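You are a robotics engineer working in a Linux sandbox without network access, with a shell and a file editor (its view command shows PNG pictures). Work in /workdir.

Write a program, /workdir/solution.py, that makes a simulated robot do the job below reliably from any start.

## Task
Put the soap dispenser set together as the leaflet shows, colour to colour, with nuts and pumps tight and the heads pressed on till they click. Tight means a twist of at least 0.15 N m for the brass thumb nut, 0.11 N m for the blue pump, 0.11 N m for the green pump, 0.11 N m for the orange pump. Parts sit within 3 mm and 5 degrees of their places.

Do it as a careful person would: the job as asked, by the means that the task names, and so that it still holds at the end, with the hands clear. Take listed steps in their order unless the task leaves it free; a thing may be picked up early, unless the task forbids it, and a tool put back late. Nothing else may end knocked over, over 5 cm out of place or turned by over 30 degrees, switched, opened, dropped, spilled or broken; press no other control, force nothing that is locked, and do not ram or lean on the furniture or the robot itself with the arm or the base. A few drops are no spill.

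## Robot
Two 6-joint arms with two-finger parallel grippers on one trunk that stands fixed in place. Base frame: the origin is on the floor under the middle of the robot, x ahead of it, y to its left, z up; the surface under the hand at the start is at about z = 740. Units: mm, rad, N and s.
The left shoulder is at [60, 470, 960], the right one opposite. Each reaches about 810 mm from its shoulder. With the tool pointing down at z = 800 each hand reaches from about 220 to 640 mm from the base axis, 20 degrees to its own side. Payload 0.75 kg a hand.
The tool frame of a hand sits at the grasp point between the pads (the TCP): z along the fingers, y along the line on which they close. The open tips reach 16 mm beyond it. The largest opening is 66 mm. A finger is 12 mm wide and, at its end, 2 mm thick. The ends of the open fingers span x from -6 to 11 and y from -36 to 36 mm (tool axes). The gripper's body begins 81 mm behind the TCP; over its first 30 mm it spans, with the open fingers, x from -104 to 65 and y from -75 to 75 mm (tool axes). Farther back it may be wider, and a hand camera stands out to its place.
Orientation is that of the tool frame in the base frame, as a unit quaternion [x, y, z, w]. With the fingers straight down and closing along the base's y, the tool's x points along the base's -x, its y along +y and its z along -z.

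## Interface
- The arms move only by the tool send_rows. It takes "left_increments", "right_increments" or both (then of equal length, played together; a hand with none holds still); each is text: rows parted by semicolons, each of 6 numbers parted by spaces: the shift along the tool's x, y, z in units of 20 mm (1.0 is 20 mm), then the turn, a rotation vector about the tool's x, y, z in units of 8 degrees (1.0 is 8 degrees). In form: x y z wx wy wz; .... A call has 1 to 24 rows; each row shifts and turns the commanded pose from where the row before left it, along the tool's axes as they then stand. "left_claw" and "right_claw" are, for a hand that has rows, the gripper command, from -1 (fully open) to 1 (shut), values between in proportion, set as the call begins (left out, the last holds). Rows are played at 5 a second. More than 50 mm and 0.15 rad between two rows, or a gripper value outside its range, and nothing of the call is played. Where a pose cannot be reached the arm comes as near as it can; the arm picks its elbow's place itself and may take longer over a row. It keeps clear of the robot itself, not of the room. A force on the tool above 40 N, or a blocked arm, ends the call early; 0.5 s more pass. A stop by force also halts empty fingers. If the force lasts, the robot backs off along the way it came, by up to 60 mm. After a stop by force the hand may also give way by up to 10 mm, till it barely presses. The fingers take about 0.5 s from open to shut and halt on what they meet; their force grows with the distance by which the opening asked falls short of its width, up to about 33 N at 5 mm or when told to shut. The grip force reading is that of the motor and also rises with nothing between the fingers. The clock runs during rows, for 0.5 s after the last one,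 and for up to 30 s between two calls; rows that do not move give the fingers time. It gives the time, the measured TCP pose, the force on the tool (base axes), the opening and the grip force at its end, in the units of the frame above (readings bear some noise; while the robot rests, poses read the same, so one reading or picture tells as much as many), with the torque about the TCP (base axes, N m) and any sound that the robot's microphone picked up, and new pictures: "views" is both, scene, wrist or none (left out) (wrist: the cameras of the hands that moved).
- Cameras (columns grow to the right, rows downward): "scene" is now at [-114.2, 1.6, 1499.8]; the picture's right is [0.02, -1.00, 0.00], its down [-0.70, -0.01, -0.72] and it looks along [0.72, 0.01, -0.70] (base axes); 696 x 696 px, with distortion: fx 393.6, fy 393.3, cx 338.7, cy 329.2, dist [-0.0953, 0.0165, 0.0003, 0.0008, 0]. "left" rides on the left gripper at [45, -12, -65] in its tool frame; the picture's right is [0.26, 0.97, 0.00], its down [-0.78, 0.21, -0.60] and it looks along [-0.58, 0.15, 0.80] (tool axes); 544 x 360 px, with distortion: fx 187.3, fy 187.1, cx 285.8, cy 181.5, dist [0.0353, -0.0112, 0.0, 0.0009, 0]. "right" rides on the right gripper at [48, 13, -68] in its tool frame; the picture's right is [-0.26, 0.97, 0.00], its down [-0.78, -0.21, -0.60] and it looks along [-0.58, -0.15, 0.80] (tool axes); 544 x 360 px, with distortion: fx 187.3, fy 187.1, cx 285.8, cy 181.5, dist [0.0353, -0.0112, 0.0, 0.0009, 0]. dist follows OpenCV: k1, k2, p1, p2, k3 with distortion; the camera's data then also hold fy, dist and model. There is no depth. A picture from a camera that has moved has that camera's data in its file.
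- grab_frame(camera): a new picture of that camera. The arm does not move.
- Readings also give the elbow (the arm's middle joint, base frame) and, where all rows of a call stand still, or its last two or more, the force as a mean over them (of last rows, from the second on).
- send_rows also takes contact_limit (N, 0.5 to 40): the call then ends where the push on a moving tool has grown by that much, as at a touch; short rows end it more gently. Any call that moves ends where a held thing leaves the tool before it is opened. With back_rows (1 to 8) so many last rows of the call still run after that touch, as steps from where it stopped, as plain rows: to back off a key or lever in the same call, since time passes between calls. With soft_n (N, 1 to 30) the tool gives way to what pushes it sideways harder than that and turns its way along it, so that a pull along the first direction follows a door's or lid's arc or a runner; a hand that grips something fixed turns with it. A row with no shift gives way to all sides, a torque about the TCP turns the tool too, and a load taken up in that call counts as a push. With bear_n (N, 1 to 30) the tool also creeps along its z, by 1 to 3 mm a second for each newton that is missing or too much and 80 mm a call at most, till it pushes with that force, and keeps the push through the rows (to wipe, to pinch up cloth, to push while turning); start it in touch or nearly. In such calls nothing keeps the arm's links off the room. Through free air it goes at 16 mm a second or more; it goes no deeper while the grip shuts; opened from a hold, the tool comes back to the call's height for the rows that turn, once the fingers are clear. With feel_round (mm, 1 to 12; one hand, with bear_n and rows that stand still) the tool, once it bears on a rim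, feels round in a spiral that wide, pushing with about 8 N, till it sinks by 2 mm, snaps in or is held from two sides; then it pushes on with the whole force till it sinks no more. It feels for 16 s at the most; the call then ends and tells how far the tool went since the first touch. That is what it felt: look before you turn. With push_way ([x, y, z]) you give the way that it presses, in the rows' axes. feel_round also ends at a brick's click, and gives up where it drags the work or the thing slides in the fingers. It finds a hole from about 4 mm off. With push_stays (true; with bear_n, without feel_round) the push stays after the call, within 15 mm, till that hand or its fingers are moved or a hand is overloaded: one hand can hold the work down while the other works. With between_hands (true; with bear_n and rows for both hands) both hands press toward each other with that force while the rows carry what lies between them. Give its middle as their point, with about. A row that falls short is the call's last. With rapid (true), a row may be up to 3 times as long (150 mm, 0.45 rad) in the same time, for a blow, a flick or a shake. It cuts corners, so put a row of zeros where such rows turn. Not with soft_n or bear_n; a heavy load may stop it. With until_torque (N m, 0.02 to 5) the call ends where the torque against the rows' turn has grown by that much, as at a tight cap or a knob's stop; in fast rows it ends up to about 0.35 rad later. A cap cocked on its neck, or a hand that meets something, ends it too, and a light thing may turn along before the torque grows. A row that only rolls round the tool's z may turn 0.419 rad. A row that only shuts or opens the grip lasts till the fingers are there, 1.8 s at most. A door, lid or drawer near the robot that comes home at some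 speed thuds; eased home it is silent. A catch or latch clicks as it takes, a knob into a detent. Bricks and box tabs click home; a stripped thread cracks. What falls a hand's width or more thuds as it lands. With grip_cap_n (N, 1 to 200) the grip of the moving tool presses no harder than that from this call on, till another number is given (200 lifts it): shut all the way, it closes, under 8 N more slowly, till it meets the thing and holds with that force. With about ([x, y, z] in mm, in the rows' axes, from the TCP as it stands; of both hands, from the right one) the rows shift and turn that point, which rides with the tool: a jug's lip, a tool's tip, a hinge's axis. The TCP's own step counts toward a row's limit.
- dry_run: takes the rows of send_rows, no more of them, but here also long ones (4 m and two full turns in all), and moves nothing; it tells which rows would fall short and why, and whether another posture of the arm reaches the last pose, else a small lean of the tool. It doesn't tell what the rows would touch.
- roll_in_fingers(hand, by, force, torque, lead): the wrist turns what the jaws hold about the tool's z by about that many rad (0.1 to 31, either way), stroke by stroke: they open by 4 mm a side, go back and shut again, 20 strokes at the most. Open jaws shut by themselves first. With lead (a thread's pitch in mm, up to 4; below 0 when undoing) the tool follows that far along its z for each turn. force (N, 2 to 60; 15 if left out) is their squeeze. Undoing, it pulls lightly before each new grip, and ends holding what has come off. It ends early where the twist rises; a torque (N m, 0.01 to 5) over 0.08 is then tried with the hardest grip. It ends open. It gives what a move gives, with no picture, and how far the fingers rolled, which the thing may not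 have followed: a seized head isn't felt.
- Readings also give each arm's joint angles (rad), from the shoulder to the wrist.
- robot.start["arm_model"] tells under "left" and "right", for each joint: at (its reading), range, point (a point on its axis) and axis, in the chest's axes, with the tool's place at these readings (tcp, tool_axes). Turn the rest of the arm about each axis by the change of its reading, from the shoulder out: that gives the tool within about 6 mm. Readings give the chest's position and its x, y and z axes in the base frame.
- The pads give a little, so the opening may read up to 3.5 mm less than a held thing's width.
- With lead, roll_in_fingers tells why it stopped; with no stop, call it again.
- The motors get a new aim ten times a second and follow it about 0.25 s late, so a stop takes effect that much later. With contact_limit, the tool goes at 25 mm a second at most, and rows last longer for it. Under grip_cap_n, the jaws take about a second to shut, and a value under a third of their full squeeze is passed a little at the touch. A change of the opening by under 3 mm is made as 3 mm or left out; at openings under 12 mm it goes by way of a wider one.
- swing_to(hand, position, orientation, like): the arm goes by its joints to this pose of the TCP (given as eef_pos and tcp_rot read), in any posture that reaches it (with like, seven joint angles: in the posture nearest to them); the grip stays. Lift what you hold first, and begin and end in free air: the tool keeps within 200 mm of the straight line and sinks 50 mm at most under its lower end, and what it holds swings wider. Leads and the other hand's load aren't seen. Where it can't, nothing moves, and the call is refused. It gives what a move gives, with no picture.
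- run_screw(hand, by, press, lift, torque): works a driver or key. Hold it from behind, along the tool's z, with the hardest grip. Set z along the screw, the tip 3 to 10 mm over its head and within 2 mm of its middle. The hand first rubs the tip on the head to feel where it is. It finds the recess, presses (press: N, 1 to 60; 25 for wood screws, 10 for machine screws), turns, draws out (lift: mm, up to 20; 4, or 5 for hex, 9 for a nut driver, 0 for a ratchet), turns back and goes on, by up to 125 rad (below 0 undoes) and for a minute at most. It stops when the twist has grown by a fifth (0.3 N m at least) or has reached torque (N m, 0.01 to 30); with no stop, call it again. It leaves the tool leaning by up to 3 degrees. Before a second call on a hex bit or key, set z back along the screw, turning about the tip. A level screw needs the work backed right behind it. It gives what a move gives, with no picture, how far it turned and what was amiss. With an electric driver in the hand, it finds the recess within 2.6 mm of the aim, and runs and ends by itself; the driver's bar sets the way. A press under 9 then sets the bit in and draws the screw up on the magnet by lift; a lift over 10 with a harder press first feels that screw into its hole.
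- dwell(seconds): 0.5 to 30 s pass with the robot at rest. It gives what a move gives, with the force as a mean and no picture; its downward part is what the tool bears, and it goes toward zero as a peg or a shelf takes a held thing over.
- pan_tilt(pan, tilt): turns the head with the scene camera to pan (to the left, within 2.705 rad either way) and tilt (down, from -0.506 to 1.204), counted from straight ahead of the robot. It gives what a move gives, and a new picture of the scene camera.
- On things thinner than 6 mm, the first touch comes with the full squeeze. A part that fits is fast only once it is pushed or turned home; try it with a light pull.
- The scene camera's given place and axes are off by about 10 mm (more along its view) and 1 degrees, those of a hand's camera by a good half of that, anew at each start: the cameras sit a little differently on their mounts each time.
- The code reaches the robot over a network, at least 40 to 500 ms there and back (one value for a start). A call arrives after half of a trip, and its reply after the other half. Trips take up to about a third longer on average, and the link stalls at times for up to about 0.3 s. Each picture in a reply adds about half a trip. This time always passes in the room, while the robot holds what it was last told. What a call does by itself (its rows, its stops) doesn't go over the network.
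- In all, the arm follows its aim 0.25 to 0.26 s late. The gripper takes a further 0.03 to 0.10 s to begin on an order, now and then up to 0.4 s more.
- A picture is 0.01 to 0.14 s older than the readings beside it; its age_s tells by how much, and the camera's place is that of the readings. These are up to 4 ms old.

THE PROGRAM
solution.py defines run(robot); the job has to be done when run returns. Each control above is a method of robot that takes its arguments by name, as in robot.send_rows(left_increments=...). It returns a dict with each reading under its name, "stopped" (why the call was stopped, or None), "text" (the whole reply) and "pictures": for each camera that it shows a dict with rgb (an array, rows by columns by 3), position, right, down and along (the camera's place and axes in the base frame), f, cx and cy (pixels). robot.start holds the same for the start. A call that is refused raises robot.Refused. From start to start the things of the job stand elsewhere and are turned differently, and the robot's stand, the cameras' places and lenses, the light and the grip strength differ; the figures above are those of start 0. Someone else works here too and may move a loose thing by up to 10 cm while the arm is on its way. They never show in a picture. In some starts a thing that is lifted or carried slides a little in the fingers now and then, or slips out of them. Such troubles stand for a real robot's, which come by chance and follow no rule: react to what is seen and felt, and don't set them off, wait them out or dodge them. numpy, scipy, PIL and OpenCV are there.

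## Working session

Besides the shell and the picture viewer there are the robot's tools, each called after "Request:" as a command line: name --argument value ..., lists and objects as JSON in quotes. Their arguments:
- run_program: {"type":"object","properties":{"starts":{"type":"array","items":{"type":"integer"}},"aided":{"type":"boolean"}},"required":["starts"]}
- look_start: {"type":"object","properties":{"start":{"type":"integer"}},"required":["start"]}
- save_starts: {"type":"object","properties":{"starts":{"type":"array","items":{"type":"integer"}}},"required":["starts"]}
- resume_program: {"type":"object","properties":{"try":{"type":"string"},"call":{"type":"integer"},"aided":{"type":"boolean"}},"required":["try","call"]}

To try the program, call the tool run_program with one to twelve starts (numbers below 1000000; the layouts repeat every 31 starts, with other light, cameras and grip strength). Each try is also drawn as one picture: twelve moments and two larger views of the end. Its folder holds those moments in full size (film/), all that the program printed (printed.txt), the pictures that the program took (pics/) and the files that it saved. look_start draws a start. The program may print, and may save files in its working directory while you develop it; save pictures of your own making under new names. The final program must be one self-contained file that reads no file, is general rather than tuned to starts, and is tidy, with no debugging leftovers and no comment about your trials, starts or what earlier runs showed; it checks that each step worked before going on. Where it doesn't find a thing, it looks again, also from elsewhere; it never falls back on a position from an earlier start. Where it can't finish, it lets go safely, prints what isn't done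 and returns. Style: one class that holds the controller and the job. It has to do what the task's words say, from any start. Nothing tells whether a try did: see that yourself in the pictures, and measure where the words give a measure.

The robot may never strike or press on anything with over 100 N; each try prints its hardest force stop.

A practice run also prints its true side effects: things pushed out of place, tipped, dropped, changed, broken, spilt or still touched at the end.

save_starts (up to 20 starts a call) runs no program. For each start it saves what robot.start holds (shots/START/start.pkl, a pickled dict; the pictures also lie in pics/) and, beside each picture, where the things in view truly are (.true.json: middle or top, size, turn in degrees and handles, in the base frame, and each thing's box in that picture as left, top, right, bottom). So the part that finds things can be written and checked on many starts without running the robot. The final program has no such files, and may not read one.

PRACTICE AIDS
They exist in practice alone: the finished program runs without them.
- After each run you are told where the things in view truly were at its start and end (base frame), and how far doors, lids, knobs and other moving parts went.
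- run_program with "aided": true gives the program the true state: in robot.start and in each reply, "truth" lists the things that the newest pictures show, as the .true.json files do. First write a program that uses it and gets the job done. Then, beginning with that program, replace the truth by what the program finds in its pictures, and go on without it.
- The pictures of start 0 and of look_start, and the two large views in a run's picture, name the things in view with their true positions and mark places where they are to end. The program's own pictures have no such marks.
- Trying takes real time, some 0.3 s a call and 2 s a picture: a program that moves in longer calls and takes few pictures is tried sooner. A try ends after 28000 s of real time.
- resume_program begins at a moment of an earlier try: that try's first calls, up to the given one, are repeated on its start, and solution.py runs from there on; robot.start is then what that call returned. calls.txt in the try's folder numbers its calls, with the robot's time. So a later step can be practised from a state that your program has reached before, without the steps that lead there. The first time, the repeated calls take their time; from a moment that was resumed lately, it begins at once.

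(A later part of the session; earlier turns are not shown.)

```bash
cd /workdir && wc -l src/*.py && sed -n 1,60p src/a_geom.py
```

```text
   279 src/a_geom.py
   140 src/b_shapes.py
   294 src/c_vision.py
   143 src/c_wsearch.py
   382 src/d_plan.py
   259 src/e_motion.py
   198 src/f_survey.py
   431 src/g_handling.py
   210 src/h_job.py
     4 src/z_run.py
  2340 total
"""Puts the soap dispenser set together with two arms.

The hands first calibrate their joints and cameras on the stand and survey the
table. Every part is then found again from close by, gripped, measured in the
fingers and fitted, in the leaflet's order: bottles, neck bar, nuts, pumps and
heads. Each step is checked by sight or touch before the next one begins.

Lengths are in mm, angles in rad unless a name says degrees. A pose is a 4 x 4
matrix in the base frame.
"""
from contextlib import suppress
from functools import lru_cache
from types import SimpleNamespace as Record

import cv2
import numpy as np
from scipy.ndimage import map_coordinates
from scipy.spatial import ConvexHull
from scipy.spatial.transform import Rotation

# ---------------------------------------------------------------- geometry

UP = np.array([0.0, 0.0, 1.0])


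def rot_x(a):
    c, s = np.cos(a), np.sin(a)
    return np.array([[1, 0, 0], [0, c, -s], [0, s, c]])


def rot_y(a):
    c, s = np.cos(a), np.sin(a)
    return np.array([[c, 0, s], [0, 1, 0], [-s, 0, c]])


def rot_z(a):
    c, s = np.cos(a), np.sin(a)
    return np.array([[c, -s, 0], [s, c, 0], [0, 0, 1]])


def pose(rotation=None, position=(0, 0, 0)):
    T = np.eye(4)
    if rotation is not None:
        T[:3, :3] = rotation
    T[:3, 3] = position
    return T


def inverse(T):
    return pose(T[:3, :3].T, -T[:3, :3].T @ T[:3, 3])


def apply(T, points):
    return np.asarray(points, float) @ T[:3, :3].T + T[:3, 3]


def shifted(T, by):
    return pose(T[:3, :3], T[:3, 3] + by)
```

```bash
cd /workdir && cat src/h_job.py
```

```text
    # ---- the job

    def holder_of(self, name):
        return next((hand for hand, arm in self.arms.items() if arm.held == name), None)

    def best_pick(self, name, later=None):
        thing, things = self.things[name], self.obstacles(name)
        return first_free(self.ranked(pick_moves(thing.shape, thing.T, self.goals(name), things, later, self.area)),
                          thing.shape, things)

    def fetch(self, name, later=None):
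        """Gets a part into a hand, unless it is in one."""
        for _ in range(4):
            if self.holder_of(name):
                return self.holder_of(name)
            move = self.best_pick(name, later)
            if move:
                self.pick_up(name, move)
            else:
                self.make_way(name)
        raise Setback(f"the {name} can't be got at")

    def make_way(self, name):
        """Moves the thing that keeps the hands from a part."""
        thing = self.things[name]
        gains = {}
        for other in [other for other in ORDER + list(DRAGS) if other != name and other not in self.fitted]:
            room = clearance(part_balls(thing.shape), thing.T[None], [self.things[other]], floor=0, ample=140)[0]
            if room < 140 and not (other == "stand" and self.fitted):
                gains[other] = min(pick_cost(thing.shape, thing.T, self.obstacles(name, other)), 50) + room / 30
        for other in sorted(gains, key=gains.get):
            if other in DRAGS:
                move = self.best_drag(other, self.freeing_goals(other, name))
                if move:
                    self.dragged.setdefault(other, self.things[other].T)
                    return self.drag(other, move)
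            elif self.best_pick(other, self.obstacles(other)):
                return self.set_aside(other, self.obstacles(other))
        raise Setback(f"the {name} can't be got at")

    def freeing_goals(self, name, part):
        """Where to drag a fixture so that a part can be taken, the best place first."""
        fixture, thing, goals = self.things[name], self.things[part], []
        for far in DRAGS[name].distances:
            for goal in drag_goals(fixture, far, DRAGS[name].turns, self.obstacles(name), self.area):
                motion = goal @ inverse(fixture.T)
                after = {key: Record(shape=other.shape, T=motion @ other.T) if key == name or rides_on(fixture, other) else other
                         for key, other in self.things.items()}
                cost = pick_cost(thing.shape, after.pop(part).T, list(after.values()))
                goals.append((cost + far / 50 + 2 * abs(heading(motion)), goal))
            if sum(cost < 9 for cost, _ in goals) > 2:
                break
        return [goal for cost, goal in sorted(goals, key=lambda entry: entry[0])[:25] if np.isfinite(cost)]

    def best_drag(self, name, goals):
        """The grasp that drags a fixture to the first of some goals that an arm can bring it to."""
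        fixture, things = self.things[name], self.obstacles(name)
        for goal in goals:
            move = first_free(self.ranked(drag_moves(fixture, goal, things)), fixture.shape, things, False)
            if move:
                move.goal = goal
                return move
        return None

    def drag(self, name, move):
        """Drags a fixture over the table, with what lies on it."""
        hand, fixture = move.hand, self.things[name]
        riders = [key for key in ORDER if key not in self.fitted and rides_on(fixture, self.things[key])]
        self.take(name, move)
        start, hold = fixture.T, inverse(fixture.T) @ self.target(hand)
        goal = pose(rot_z(heading(move.goal @ inverse(start))) @ start[:3, :3], np.r_[move.goal[:2, 3], start[2, 3]])
        self.lost.update([name] + riders)
        self.follow(hand, [T @ hold for T in straight(start, goal, 6)])
        behind = apply(self.target(hand), PAD) - apply(self.tool(hand), PAD)
        self.slide(hand, shifted(self.target(hand), behind * [1, 1, 0]), 4)
        self.let_go(hand)
        for key in riders:
            self.things[key].T = fixture.T @ inverse(start) @ self.things[key].T
        self.withdraw(hand)
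        for key in [name] + riders:
            self.search(key)
        self.homes[name] = fixture.T

    def put_back(self, name):
        """Drags a fixture that was in the way back to where it stood."""
        fixture, home = self.things[name], self.dragged[name]
        turn = wrap(2 * heading(home @ inverse(fixture.T))) / 2
        if np.linalg.norm((fixture.T - home)[:2, 3]) > DRAGS[name].leeway or abs(turn) > np.radians(18):
            goals = [shifted(home, way) for way in [0, *ring(10, 10, 0, sides=8), *ring(22, 22, 0, sides=8)]]
            move = self.best_drag(name, (goal for goal in goals if sweeps_clear(fixture, goal, self.obstacles(name))))
            if move is None:
                raise Setback(f"the {name} can't be put back")
            self.drag(name, move)
            self.put_back(name)

    def set_aside(self, name, later):
        hand = self.fetch(name, later)
        move = self.stopover(hand, later)
        self.lay_down(hand, move)
        if move is None:
            raise Setback(f"there is no place for the {name}")

    def keep_in_reach(self, name):
        """Frees a part, and moves it if it could not be got at any more once the bottles and the bar are in."""
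        thing = self.things[name]

        def later():
            return [Record(shape=other.shape, T=self.seat_of(key) if key in ORDER[:4] else other.T)
                    for key, other in self.things.items() if key != name]

        if not self.holder_of(name) and np.isinf(pick_cost(thing.shape, thing.T, self.obstacles(name))):
            self.make_way(name)
        if self.holder_of(name) or (pick_cost(thing.shape, thing.T, later())
                                    > min(max(pick_cost(thing.shape, thing.T, self.obstacles(name)) + 3, 8), 99)):
            self.set_aside(name, later())

    def fit(self, name):
        """Seats a part, by way of the table where the first grip won't do, and makes it fast."""
        for _ in range(5):
            if name in self.fitted:
                break
            hand = self.fetch(name)
            direct = self.fitting(hand)
            detour = None if direct and direct.cost < DETOUR + 5 else self.stopover(hand)
            if direct and (detour is None or direct.cost < detour.cost):
                self.seat(name, direct)
            else:
                self.lay_down(hand, detour)
                self.failed += [] if detour else [self.trying]
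        if name not in self.fitted:
            raise Setback(f"the {name} can't be brought to its place")
        kind = SHAPES[name].kind
        if kind in THREADS and name not in self.fast:
            self.tighten(name)
        if kind == "head" and name not in self.fast:
            self.press_on(name)
        if kind == "head":
            self.face_front(name)
        self.done.append(name)

    def free_hands(self):
        """Notes what isn't held any more, lets go of what is fixed, and draws the hands back from it."""
        for hand, arm in self.arms.items():
            if np.abs(arm.goal - PARKED).max() < 0.1 and not arm.held:
                continue
            self.play(hand, [self.joints(hand)] * 3, push=NO_PUSH)
            if arm.held:
                self.place(arm.held, self.tool(hand) @ arm.grip)
                if self.is_empty(hand):
                    self.lost.add(arm.held)
                    arm.held = None
                elif arm.held in self.fitted or arm.held not in ORDER:
                    self.let_go(hand)
            if not arm.held and self.gap(hand) < 32:
                self.set_gap(hand, self.gap(hand) + SLACK)
            self.swing(hand, self.joints(hand))
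            if clearance(self.balls(hand), self.target(hand)[None], self.obstacles())[0] < 15:
                self.withdraw(hand)

    def recover(self):
        """After a setback: gets the hands clear and looks for what has got away."""
        self.free_hands()
        for name in sorted(self.lost, key=list(SHAPES).index):
            self.search(name)

    def attempt(self, step, *arguments):
        """Runs a step, and after a setback again."""
        self.failed, self.searched = [], set()
        for count in range(8):
            self.trying = None
            try:
                if count:
                    self.recover()
                return step(*arguments)
            except (Setback, ValueError, self.robot.Refused) as setback:
                print(setback)
                reason = str(setback)
                self.failed += [self.trying] if self.trying else []
        raise Setback(reason)

    def assemble(self):
        self.attempt(self.survey)
        for name in ORDER[4:]:
            self.attempt(self.keep_in_reach, name)
        for name in ORDER:
            self.attempt(self.fit, name)

    def rest_arms(self):
        """Puts down what a hand still holds, and parks both."""
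        for hand, arm in self.arms.items():
            if arm.held:
                self.lay_down(hand, self.stopover(hand))
            self.park(hand)

    def work(self):
        """Does the job; where it can't, it leaves all in a safe state and says what is left."""
        left = []
        try:
            self.assemble()
        except Setback as setback:
            left.append(f"{setback}; not fitted: " + ", ".join(name for name in ORDER if name not in self.done))
            self.lost.clear()
            with suppress(Setback):
                self.free_hands()
        for step in [(self.rest_arms,)] + [(self.put_back, name) for name in self.dragged] + [(self.rest_arms,)]:
            try:
                self.attempt(*step)
            except Setback as setback:
                left.append(str(setback))
        print("Not done: " + "; ".join(left) if left else "The set is put together.")
```

```bash
cd /workdir && cat src/g_handling.py
```

```text
    # ---- taking things up and putting them down

    def refit(self, name, views, spread=None, least=0.35):
        """Fits a thing anew to views from near by; the fit says whether it is seen about where it was thought to be."""
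        thing = self.things[name]
        if spread is None and (thing.shape.kind not in RESTING or thing.shape is BAR):
            spread = (4, 4, 0.8, 0.002, 0.002, 0.02)
        T = thing.T
        if name in self.fitted:
            T = self.upright(name)
        elif thing.shape.kind not in RESTING:
            T = pose(rot_z(heading(T)), np.r_[T[:2, 3], TABLE])
        parts = [part for part in ORDER[:4] if name == "stand" and part in self.fitted and part not in self.lost]
        fit = fit_part(views, stand_with(*parts) if parts else thing.shape, T, spread, reaches=(9, 6, 4, 3, 2),
                       blockers=self.obstacles(name, *self.lost, *parts))
        fit.seen = fit.share > least
        if fit.seen:
            self.place(name, fit.T)
        return fit

    def upright(self, name):
        """The pose of a fitted part, level and at the height that its seat gives it."""
        T = self.things[name].T
        return pose(rot_z(heading(T)), np.r_[T[:2, 3], self.seat_of(name)[2, 3] - self.sunk[name]])

    def glimpse(self, name, views):
        """Refits a thing, and first the stand if it is fitted to that."""
        if name not in self.fitted:
            return self.refit(name, views)
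        stand, fit = self.refit("stand", views), self.refit(name, views, (2, 2, 2, 0.01, 0.01, 0.1))
        fit.absent = stand.absent
        return fit

    def sight(self, name, views):
        """Refits a thing that has to be there. The stand may be hidden; a part that has stirred may have toppled."""
        fit = self.glimpse(name, views)
        if name in ["stand"] + self.fitted:
            there = fit.seen or not fit.absent
        else:
            stirred = name in ORDER and (fit.share < 0.55 or np.linalg.norm(fit.x[:3]) > 6)
            there = fit.seen and not (stirred and name not in self.searched)
        if not there:
            self.lost.update([name] + ["stand"] * (name in self.fitted))
            raise Setback(f"the {name} isn't as it was")

    def peek(self, hand, name, view):
        """A view from a little aside, where the held part hides less of a thing."""
        thing, T = self.things[name], self.target(hand)

        def shown(way):
            moved = Record(**{**vars(view), "T": shifted(view.T, way)})
            return len(outline(moved, thing.shape, thing.T, self.obstacles(name))[0])

        for way in sorted(ring(65, 65, 10, sides=8), key=shown, reverse=True):
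            if way_out(hand, self.arms[hand].goal, self.balls(hand), self.obstacles(), [[way]]):
                self.slide(hand, shifted(T, way), 12)
                view = self.look(hand)
                self.slide(hand, T, 12)
                break
        return view

    def ranked(self, moves):
        """Moves from the best to the worst; those like one that has gone wrong cost more."""
        for move in moves:
            move.cost += 3 * sum(move.hand == bad.hand and np.abs(move.q - bad.q).max() < 0.35 for bad in self.failed)
        return sorted(moves, key=lambda move: move.cost)

    def reach_for(self, name, move):
        """Brings the open hand round a thing, correcting by sight."""
        hand, thing, self.trying = move.hand, self.things[name], move
        self.set_gap(hand, move.opening)
        self.travel(hand, move.entry.q)
        views = [self.look(hand)]
        self.sight(name, views)
        for stop in move.entry.stops[-2::-1]:
            self.slide(hand, thing.T @ inverse(move.T) @ stop, 10)
            views.append(self.look(hand))
            self.sight(name, views)
        for other, neighbour in self.things.items():
            near = np.linalg.norm(apply(neighbour.T, neighbour.shape.corners) - thing.T[:3, 3], axis=1).min() < 110
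            if near and other not in (name, "leaflet", *self.fitted) and name not in self.fitted:
                self.refit(other, views)
        way = straight(self.target(hand), thing.T @ move.grasp, 8)
        if clearance(hand_balls(move.opening), np.array(way), self.obstacles()).min() < 0.3:
            raise Setback(f"there is no room to take the {name} that way")
        self.follow(hand, way)
        self.settle(hand)

    def take(self, name, move):
        """Grips a thing and measures how it sits in the fingers."""
        hand, arm, thing = move.hand, self.arms[move.hand], self.things[name]
        self.reach_for(name, move)
        self.set_gap(hand, 0, grip_cap_n=FULL_GRIP)
        arm.held, arm.grip = name, inverse(self.tool(hand)) @ thing.T
        arm.grip[1, 3] -= apply(arm.grip, apply(move.grasp, PAD))[1]
        arm.hold = Record(move=move, grip=arm.grip, swell=None)
        return self.look(hand)

    def pick_up(self, name, move):
        self.take(name, move)
        self.withdraw(move.hand)
        self.look(move.hand)

    def let_go(self, hand):
        """Takes the strain off the arm and opens the fingers."""
        arm = self.arms[hand]
        self.place(arm.held, self.tool(hand) @ arm.grip)
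        arm.held = None
        self.play(hand, [self.joints(hand)] * 2, push=NO_PUSH)
        self.set_gap(hand, arm.hold.move.opening)

    def look_at_hold(self, hand, grip):
        """A new view; it is a setback if the held part has slipped far from a grip."""
        view, arm = self.look(hand), self.arms[hand]
        slip = to_vector(pose(None, -PAD) @ arm.grip @ inverse(grip) @ pose(None, PAD))
        if np.linalg.norm(slip[:3]) > 7 or np.linalg.norm(slip[3:]) > 0.2:
            raise Setback(f"the {arm.held} has slipped in the fingers")
        return view

    def hold_table(self, hand, grip):
        """A grip of the held part, as a table of grasps."""
        arm = self.arms[hand]
        row = Record(**{**vars(arm.hold.move), "pose": inverse(grip), "cost": 0})
        return table_of(self.things[arm.held].shape.kind, [row])

    def stopover(self, hand, later=None):
        """The best way to lay the held part down, to be taken up anew or later on.

        A pump that is held by its tube droops, and is righted by the table.
        """
        arm = self.arms[hand]
        thing, things, taken = self.things[arm.held], self.obstacles(), arm.hold.move
        hold = self.hold_table(hand, inverse(taken.grasp) if taken.width < 5 else arm.grip)
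        if thing.shape is BAR:
            places = [(0, self.homes[arm.held])]
        else:
            places = free_places(thing.shape, taken.T, things + (later or []), self.area)
        fittings = fitting_costs(thing.shape, self.goals(arm.held), later or things)
        stops = stopovers(thing.shape, places, [(hand, hold, 0)], fittings, later or things)
        return first_free(self.ranked(put_moves(hand, hold, stops, things, 40, DETOUR)), thing.shape, things)

    def lay_down(self, hand, move):
        """Lays the held part down; with no move for it, back where it was taken from."""
        arm = self.arms[hand]
        move = self.trying = move or arm.hold.move
        name, thing, grip = arm.held, self.things[arm.held], arm.grip
        self.travel(hand, move.lift.q)
        self.look_at_hold(hand, grip)
        tool = move.T @ move.grasp
        floor, lowest = (apply(T, thing.shape.corners)[:, 2].min() for T in (move.T, tool @ arm.grip))
        with suppress(Setback):
            for stop in move.lift.stops[-2::-1]:
                self.slide(hand, stop, 10)
            self.slide(hand, shifted(tool, (np.clip(max(floor, TABLE) - lowest, -5, 8) - 1.5) * UP), 6)
        if np.linalg.norm((self.tool(hand) - tool)[:3, 3]) > 25:
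            raise Setback(f"the {name} can't be laid down there")
        self.let_go(hand)
        thing.T = move.T
        self.lost.add(name)
        self.withdraw(hand)
        self.search(name)

    # ---- fitting the parts

    def support_of(self, name):
        colour, kind = name.split()
        return {"pump": colour + " bottle", "head": colour + " pump"}.get(kind, "stand")

    def seat_of(self, name):
        """Where a part sits before it is tightened or pressed; pumps and heads go by what bears them."""
        seat = self.things["stand"].T @ pose(None, (0, *SEATS[name]))
        support = self.support_of(name)
        if support in self.fitted:
            bearer = self.things[support]
            seat[:2, 3] = apply(bearer.T, (0, 0, bearer.shape.high[2]))[:2]
        return seat

    def goals(self, name):
        """The poses in which a part may be seated, each with a cost. A head can be turned to the front afterwards."""
        seat = self.seat_of(name)
        if SHAPES[name].kind != "head":
            return [(0, seat)]
        return [(abs(turn) / 150 + 1.5 * (turn != 0), seat @ pose(rot_z(np.radians(180 + turn)))) for turn in range(-180, 180, 30)]

    def fitting(self, hand):
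        """The best way to bring the held part down onto its seat."""
        name = self.arms[hand].held
        hold, lift = self.hold_table(hand, self.arms[hand].grip), LIFT[SHAPES[name].kind]
        for move in self.ranked(put_moves(hand, hold, self.goals(name), self.obstacles(), lift, hold.fitting)):
            tool = forward(hand, move.q)
            move.rise = joint_path(hand, straight(tool, shifted(tool, (lift + 10) * UP), 15), move.q)
            if move.rise:
                return move
        return None

    def seated(self, hand):
        """The tool's pose with the held part on its seat."""
        arm = self.arms[hand]
        return self.seat_of(arm.held) @ arm.hold.on_seat @ inverse(arm.grip)

    def off_seat(self, hand):
        """How far the held part is from its seat."""
        return ((self.tool(hand) - self.seated(hand)) @ self.arms[hand].grip)[:3, 3]

    def peck(self, hand, goal, mouth, stir):
        """Lifts the tool, lowers it toward a goal, stirs, and lowers it on."""
        hover, stirred, entered = mouth
        start, above = self.target(hand), shifted(goal, hover * UP)
        stops = [start, shifted(start, max(above[2, 3] - start[2, 3], 0) * UP), above, shifted(goal, stirred * UP)]
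        poses = [T for a, b, step in zip(stops, stops[1:], (6, 8, 3)) for T in straight(a, b, step)]
        pushes = [0] * len(poses)
        for a in np.arange(1, 8 * stir.rounds + 1) * np.pi / 4:
            aside = stir.radius * min(a / (1.5 + 9 * (stir.rounds - 1)), 1) * np.array([np.cos(a), np.sin(a), 0])
            poses.append(shifted(turned_about(stops[-1], apply(goal, PAD), stir.turn * np.sin(2 * a)), aside))
            pushes.append(stir.push)
        poses += [stops[-1]] * 2 if stir.shove else straight(stops[-1], shifted(goal, min(entered - 3, stirred) * UP), 3)
        pushes += [stir.shove] * (len(poses) - len(pushes))
        self.follow(hand, poses, push=np.outer(pushes, [0, 0, -1, 0, 0, 0]))

    def hover(self, hand, height):
        """Holds the part over its seat and looks at both."""
        arm = self.arms[hand]
        self.slide(hand, shifted(self.seated(hand), height * UP), 8, push=NO_PUSH)
        arm.hold.views = arm.hold.views[-2:] + [self.look_at_hold(hand, arm.hold.planned)]
        self.glimpse(self.support_of(arm.held), arm.hold.views)

    def lower_tube(self, hand):
        """Feels for the neck with a pump's tube, which is only in it if neither the rim nor the bar stops it."""
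        across = self.target(hand)[:3, 1] * [1, 1, 0]
        for count, (ahead, aside) in enumerate(TUBE_TRIALS):
            if count % 3 == 0:
                self.hover(hand, TUBE_LEVELS[0])
            goal = shifted(self.seated(hand), ahead * np.cross(across, UP) + aside * across)
            for height in TUBE_LEVELS:
                self.slide(hand, shifted(goal, height * UP), 5)
                if height != TUBE_LEVELS[0] and self.off_seat(hand)[2] > height + 4.5:
                    self.slide(hand, shifted(goal, TUBE_LEVELS[0] * UP), 8)
                    break
            else:
                return
        raise Setback("the tube doesn't find the neck")

    def enter(self, hand):
        """Feels for the mouth that the held part has to pass, along a widening spiral, and sets the part home."""
        arm = self.arms[hand]
        kind = SHAPES[arm.held].kind
        mouth, stir = MOUTHS[kind], STIRS[kind]
        hover, stirred, entered = mouth
        for count in range(15):
            if count % 4 == 0:
                self.hover(hand, hover)
            if count % 4 == 0 and kind in RIMS:
                aside, top = RIMS[kind]
                goal = self.seated(hand)
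                self.peck(hand, shifted(goal, aside * (-1) ** (count // 4) * goal[:3, 1]), mouth, stir._replace(rounds=0))
                arm.hold.on_seat[2, 3] = np.clip(arm.hold.on_seat[2, 3] + self.off_seat(hand)[2] - top, -3.5, 4.5)
            way = np.array([np.cos(2.4 * count), np.sin(2.4 * count), 0])
            self.peck(hand, shifted(self.seated(hand), np.sqrt(count) * way), mouth, stir)
            if entered < self.off_seat(hand)[2] < stirred and not stir.shove:
                self.slide(hand, shifted(self.seated(hand), self.off_seat(hand) * [1, 1, 0] + (entered - 5) * UP), 4)
            if self.off_seat(hand)[2] < entered:
                break
        else:
            raise Setback(f"the {arm.held} doesn't go in")
        for _ in range(3):
            self.slide(hand, shifted(self.seated(hand), self.off_seat(hand) * [1, 1, 0] - 2.5 * UP), 4, push=NO_PUSH)
            if self.off_seat(hand)[2] < 2:
                break
            self.peck(hand, self.target(hand), (0, 0, 3), stir)

    def seat(self, name, move):
        """Sets the held part on its counterpart, by sight and by feel. A head stays in the fingers to be pressed on."""
        hand, arm, kind, self.trying = move.hand, self.arms[move.hand], SHAPES[name].kind, move
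        hold, support = arm.hold, self.support_of(name)
        spin = pose(rot_z(heading(inverse(self.seat_of(name)) @ move.T)))
        hold.on_seat, hold.planned = spin.copy(), arm.grip
        self.travel(hand, move.rise[-1])
        hold.views = [self.look_at_hold(hand, hold.planned)]
        if kind == "bar" or not self.glimpse(support, hold.views).seen:
            hold.views.append(self.peek(hand, support, hold.views[0]))
            self.sight(support, hold.views)
        try:
            if kind == "pump":
                self.lower_tube(hand)
            self.enter(hand)
        except Setback:
            self.lost.add("stand")
            rise = forward(hand, move.rise[-1])[2, 3] - self.target(hand)[2, 3]
            self.slide(hand, shifted(self.target(hand), rise * UP), 8, push=NO_PUSH)
            raise
        self.fitted.append(name)
        self.things[name].T, self.sunk[name] = self.seat_of(name) @ spin, 0.0
        if kind != "head" or move.width != TURNED_WIDTH[kind] or lean(self.tool(hand)) < 115:
            self.let_go(hand)
            self.things[name].T = self.seat_of(name) @ spin
            self.leave(hand, name)

    def sits(self, name, views):
        """Whether a part is seen to sit upright in its place."""
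        self.refit("stand", views)
        fit = self.refit(name, views, (2, 2, 4, 0.03, 0.03, 0.1), 0.25)
        off = fit.T[:3, 3] - self.seat_of(name)[:3, 3] + self.sunk[name] * UP
        highest = max(MOUTHS[SHAPES[name].kind][2], 5)
        return fit.seen and np.abs(off[:2]).max() < 6 and -8 < off[2] < highest and lean(fit.T) < 6

    def leave(self, hand, name):
        """Draws the open hand back from a fitted part, and checks that it sits right."""
        self.withdraw(hand)
        if not self.sits(name, [self.look(hand)]):
            self.lost.update((name, "stand"))
            raise Setback(f"the {name} doesn't seem to sit right")
        self.things[name].T = self.upright(name)

    # ---- turning and pressing

    def swing_round(self, hand, axis, angle, step=0.14, **options):
        """Turns the tool about the vertical through a point, and tells how far it got."""
        start = self.target(hand)
        turns = np.linspace(0, angle, int(abs(angle) / step) + 2)[1:]
        self.follow(hand, [turned_about(start, axis, turn) for turn in turns], **options)
        return angle / 2 + wrap(heading(self.target(hand) @ inverse(start)) - angle / 2)

    def best_turn(self, name, angles):
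        thing, things = self.things[name], self.obstacles(name)
        move = first_free(self.ranked(turn_moves(thing.shape, thing.T, angles, things)), thing.shape, things, False)
        if move is None:
            raise Setback(f"no hand can turn the {name}")
        return move

    def tighten(self, name):
        """Runs a nut or pump down with a light grip till it is snug, then turns it firmly till it twice holds the twist."""
        thing, thread = self.things[name], THREADS[SHAPES[name].kind]
        move = self.best_turn(name, [-LONG_STROKE])
        hand, firm = move.hand, thread.firm
        snug, proofs, turned = False, 0, 0.0
        self.reach_for(name, move)
        while turned < 4 * np.pi * thread.travel / thread.pitch + 6 * SHORT_STROKE:
            self.centre_on(name, move)
            self.set_gap(hand, 0, grip_cap_n=firm if snug else thread.light)
            gap = self.gap(hand)
            if gap < move.width - 6:
                self.lost.update((name, "stand"))
                raise Setback(f"the fingers miss the {name}")
            angle = self.swing_round(hand, thing.T[:3, 3], max(move.angle, -SHORT_STROKE) if snug else move.angle,
                                     SHORT_STROKE / 23.5 if snug else 0.14, until_torque=thread.tight if snug else SNUG)
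            stopped, turned = bool(self.reading["stopped"]), turned - angle
            self.sunk[name] = min(self.sunk[name] - angle * thread.pitch / (2 * np.pi), thread.travel)
            far_down = self.sunk[name] > 0.8 * thread.travel
            held = stopped or (far_down and self.gap(hand) < gap - 1.2)
            if snug and not stopped:
                firm = min(1.25 * firm, thread.firmest)
            proofs = proofs + held if snug else 0
            snug = held or (snug and far_down)
            self.set_gap(hand, move.opening)
            if stopped:
                self.swing(hand, self.joints(hand))
            if proofs == 2:
                if self.sunk[name] < thread.travel / 3 and not self.failed:
                    raise Setback(f"the {name} stops too early")
                self.fast.add(name)
                self.sunk[name] = thread.travel
                return self.leave(hand, name)
            self.swing_round(hand, thing.T[:3, 3], -angle)
        raise Setback(f"the {name} doesn't get tight")

    def centre_on(self, name, move):
        """Sets the open hand on a part's axis, a little toward where the stand began, so that it doesn't wander."""
        hand, thing = move.hand, self.things[name]
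        self.glimpse(name, [self.look(hand)])
        thing.T = pose(move.T[:3, :3], self.upright(name)[:3, 3])
        home = apply(self.homes["stand"], (0, *SEATS[name])) - thing.T[:3, 3]
        self.slide(hand, shifted(thing.T @ move.grasp, np.clip(0.25 * home, -2, 2) * [1, 1, 0]), 5)

    def askew(self, name):
        """The turn that brings a head's spout to the front."""
        return wrap(heading(self.things["stand"].T) + np.pi - heading(self.things[name].T))

    def press_on(self, name):
        """Presses a seated head down till it clicks, in the grip that it came in or in a new one."""
        for _ in range(3):
            if not self.holder_of(name):
                self.take(name, self.best_turn(name, [0.2, -0.2]))
            hand = self.holder_of(name)
            if any(self.press(hand, force) for force in SNAP_FORCES):
                self.fast.add(name)
                self.sunk[name] = SNAP_TRAVEL
            self.swing(hand, self.joints(hand))
            self.let_go(hand)
            self.leave(hand, name)
            if name in self.fast:
                return
        raise Setback(f"the {name} doesn't click")

    def face_front(self, name):
        """Turns a head's spout to the front, and presses it right down, where it can't stand askew.

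        The bottle goes along as far as its play in the well lets it. So the last turns take it to the end of that play,
        and from there to the middle.
        """
        thing = self.things[name]
        for _ in range(7):
            angle = self.askew(name)
            ways = [way + np.sign(way) * 2 * BOTTLE_PLAY for way in (angle, angle - 2 * np.pi * np.sign(angle))]
            move = self.best_turn(name, ways)
            hand = move.hand
            self.take(name, move)
            self.swing_round(hand, thing.T[:3, 3], move.angle)
            self.refit("stand", [self.look(hand)])
            near = abs(self.askew(name)) < 0.3
            if near:
                self.press(hand, HOME_FORCE)
                side = np.sign(self.askew(name))
                for beyond in (-1.3 * side * BOTTLE_PLAY, side * BOTTLE_PLAY, 0):
                    self.swing_round(hand, thing.T[:3, 3], self.askew(name) + beyond, 0.04)
                    self.refit("stand", [self.look(hand)])
            self.let_go(hand)
            self.leave(hand, name)
            if near and abs(self.askew(name)) < np.radians(3):
                return
        raise Setback(f"the {name} doesn't face the front")

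    def press(self, hand, force):
        """Presses straight down and eases off again in one move; True if that made a click."""
        pushes = np.outer([0.2, 0.4, 0.6, 0.7, 0.8, 0.9, 1, 1, 1, 0.8, 0.6, 0.4, 0.2, 0, 0], [0, 0, -force, 0, 0, 0])
        down = joint_path(hand, [shifted(self.tool(hand), -3 * UP)], self.arms[hand].goal)
        try:
            self.play(hand, down * len(pushes), push=pushes)
        except Setback as setback:
            print(setback)
        return "snap" in self.reading["text"]
```

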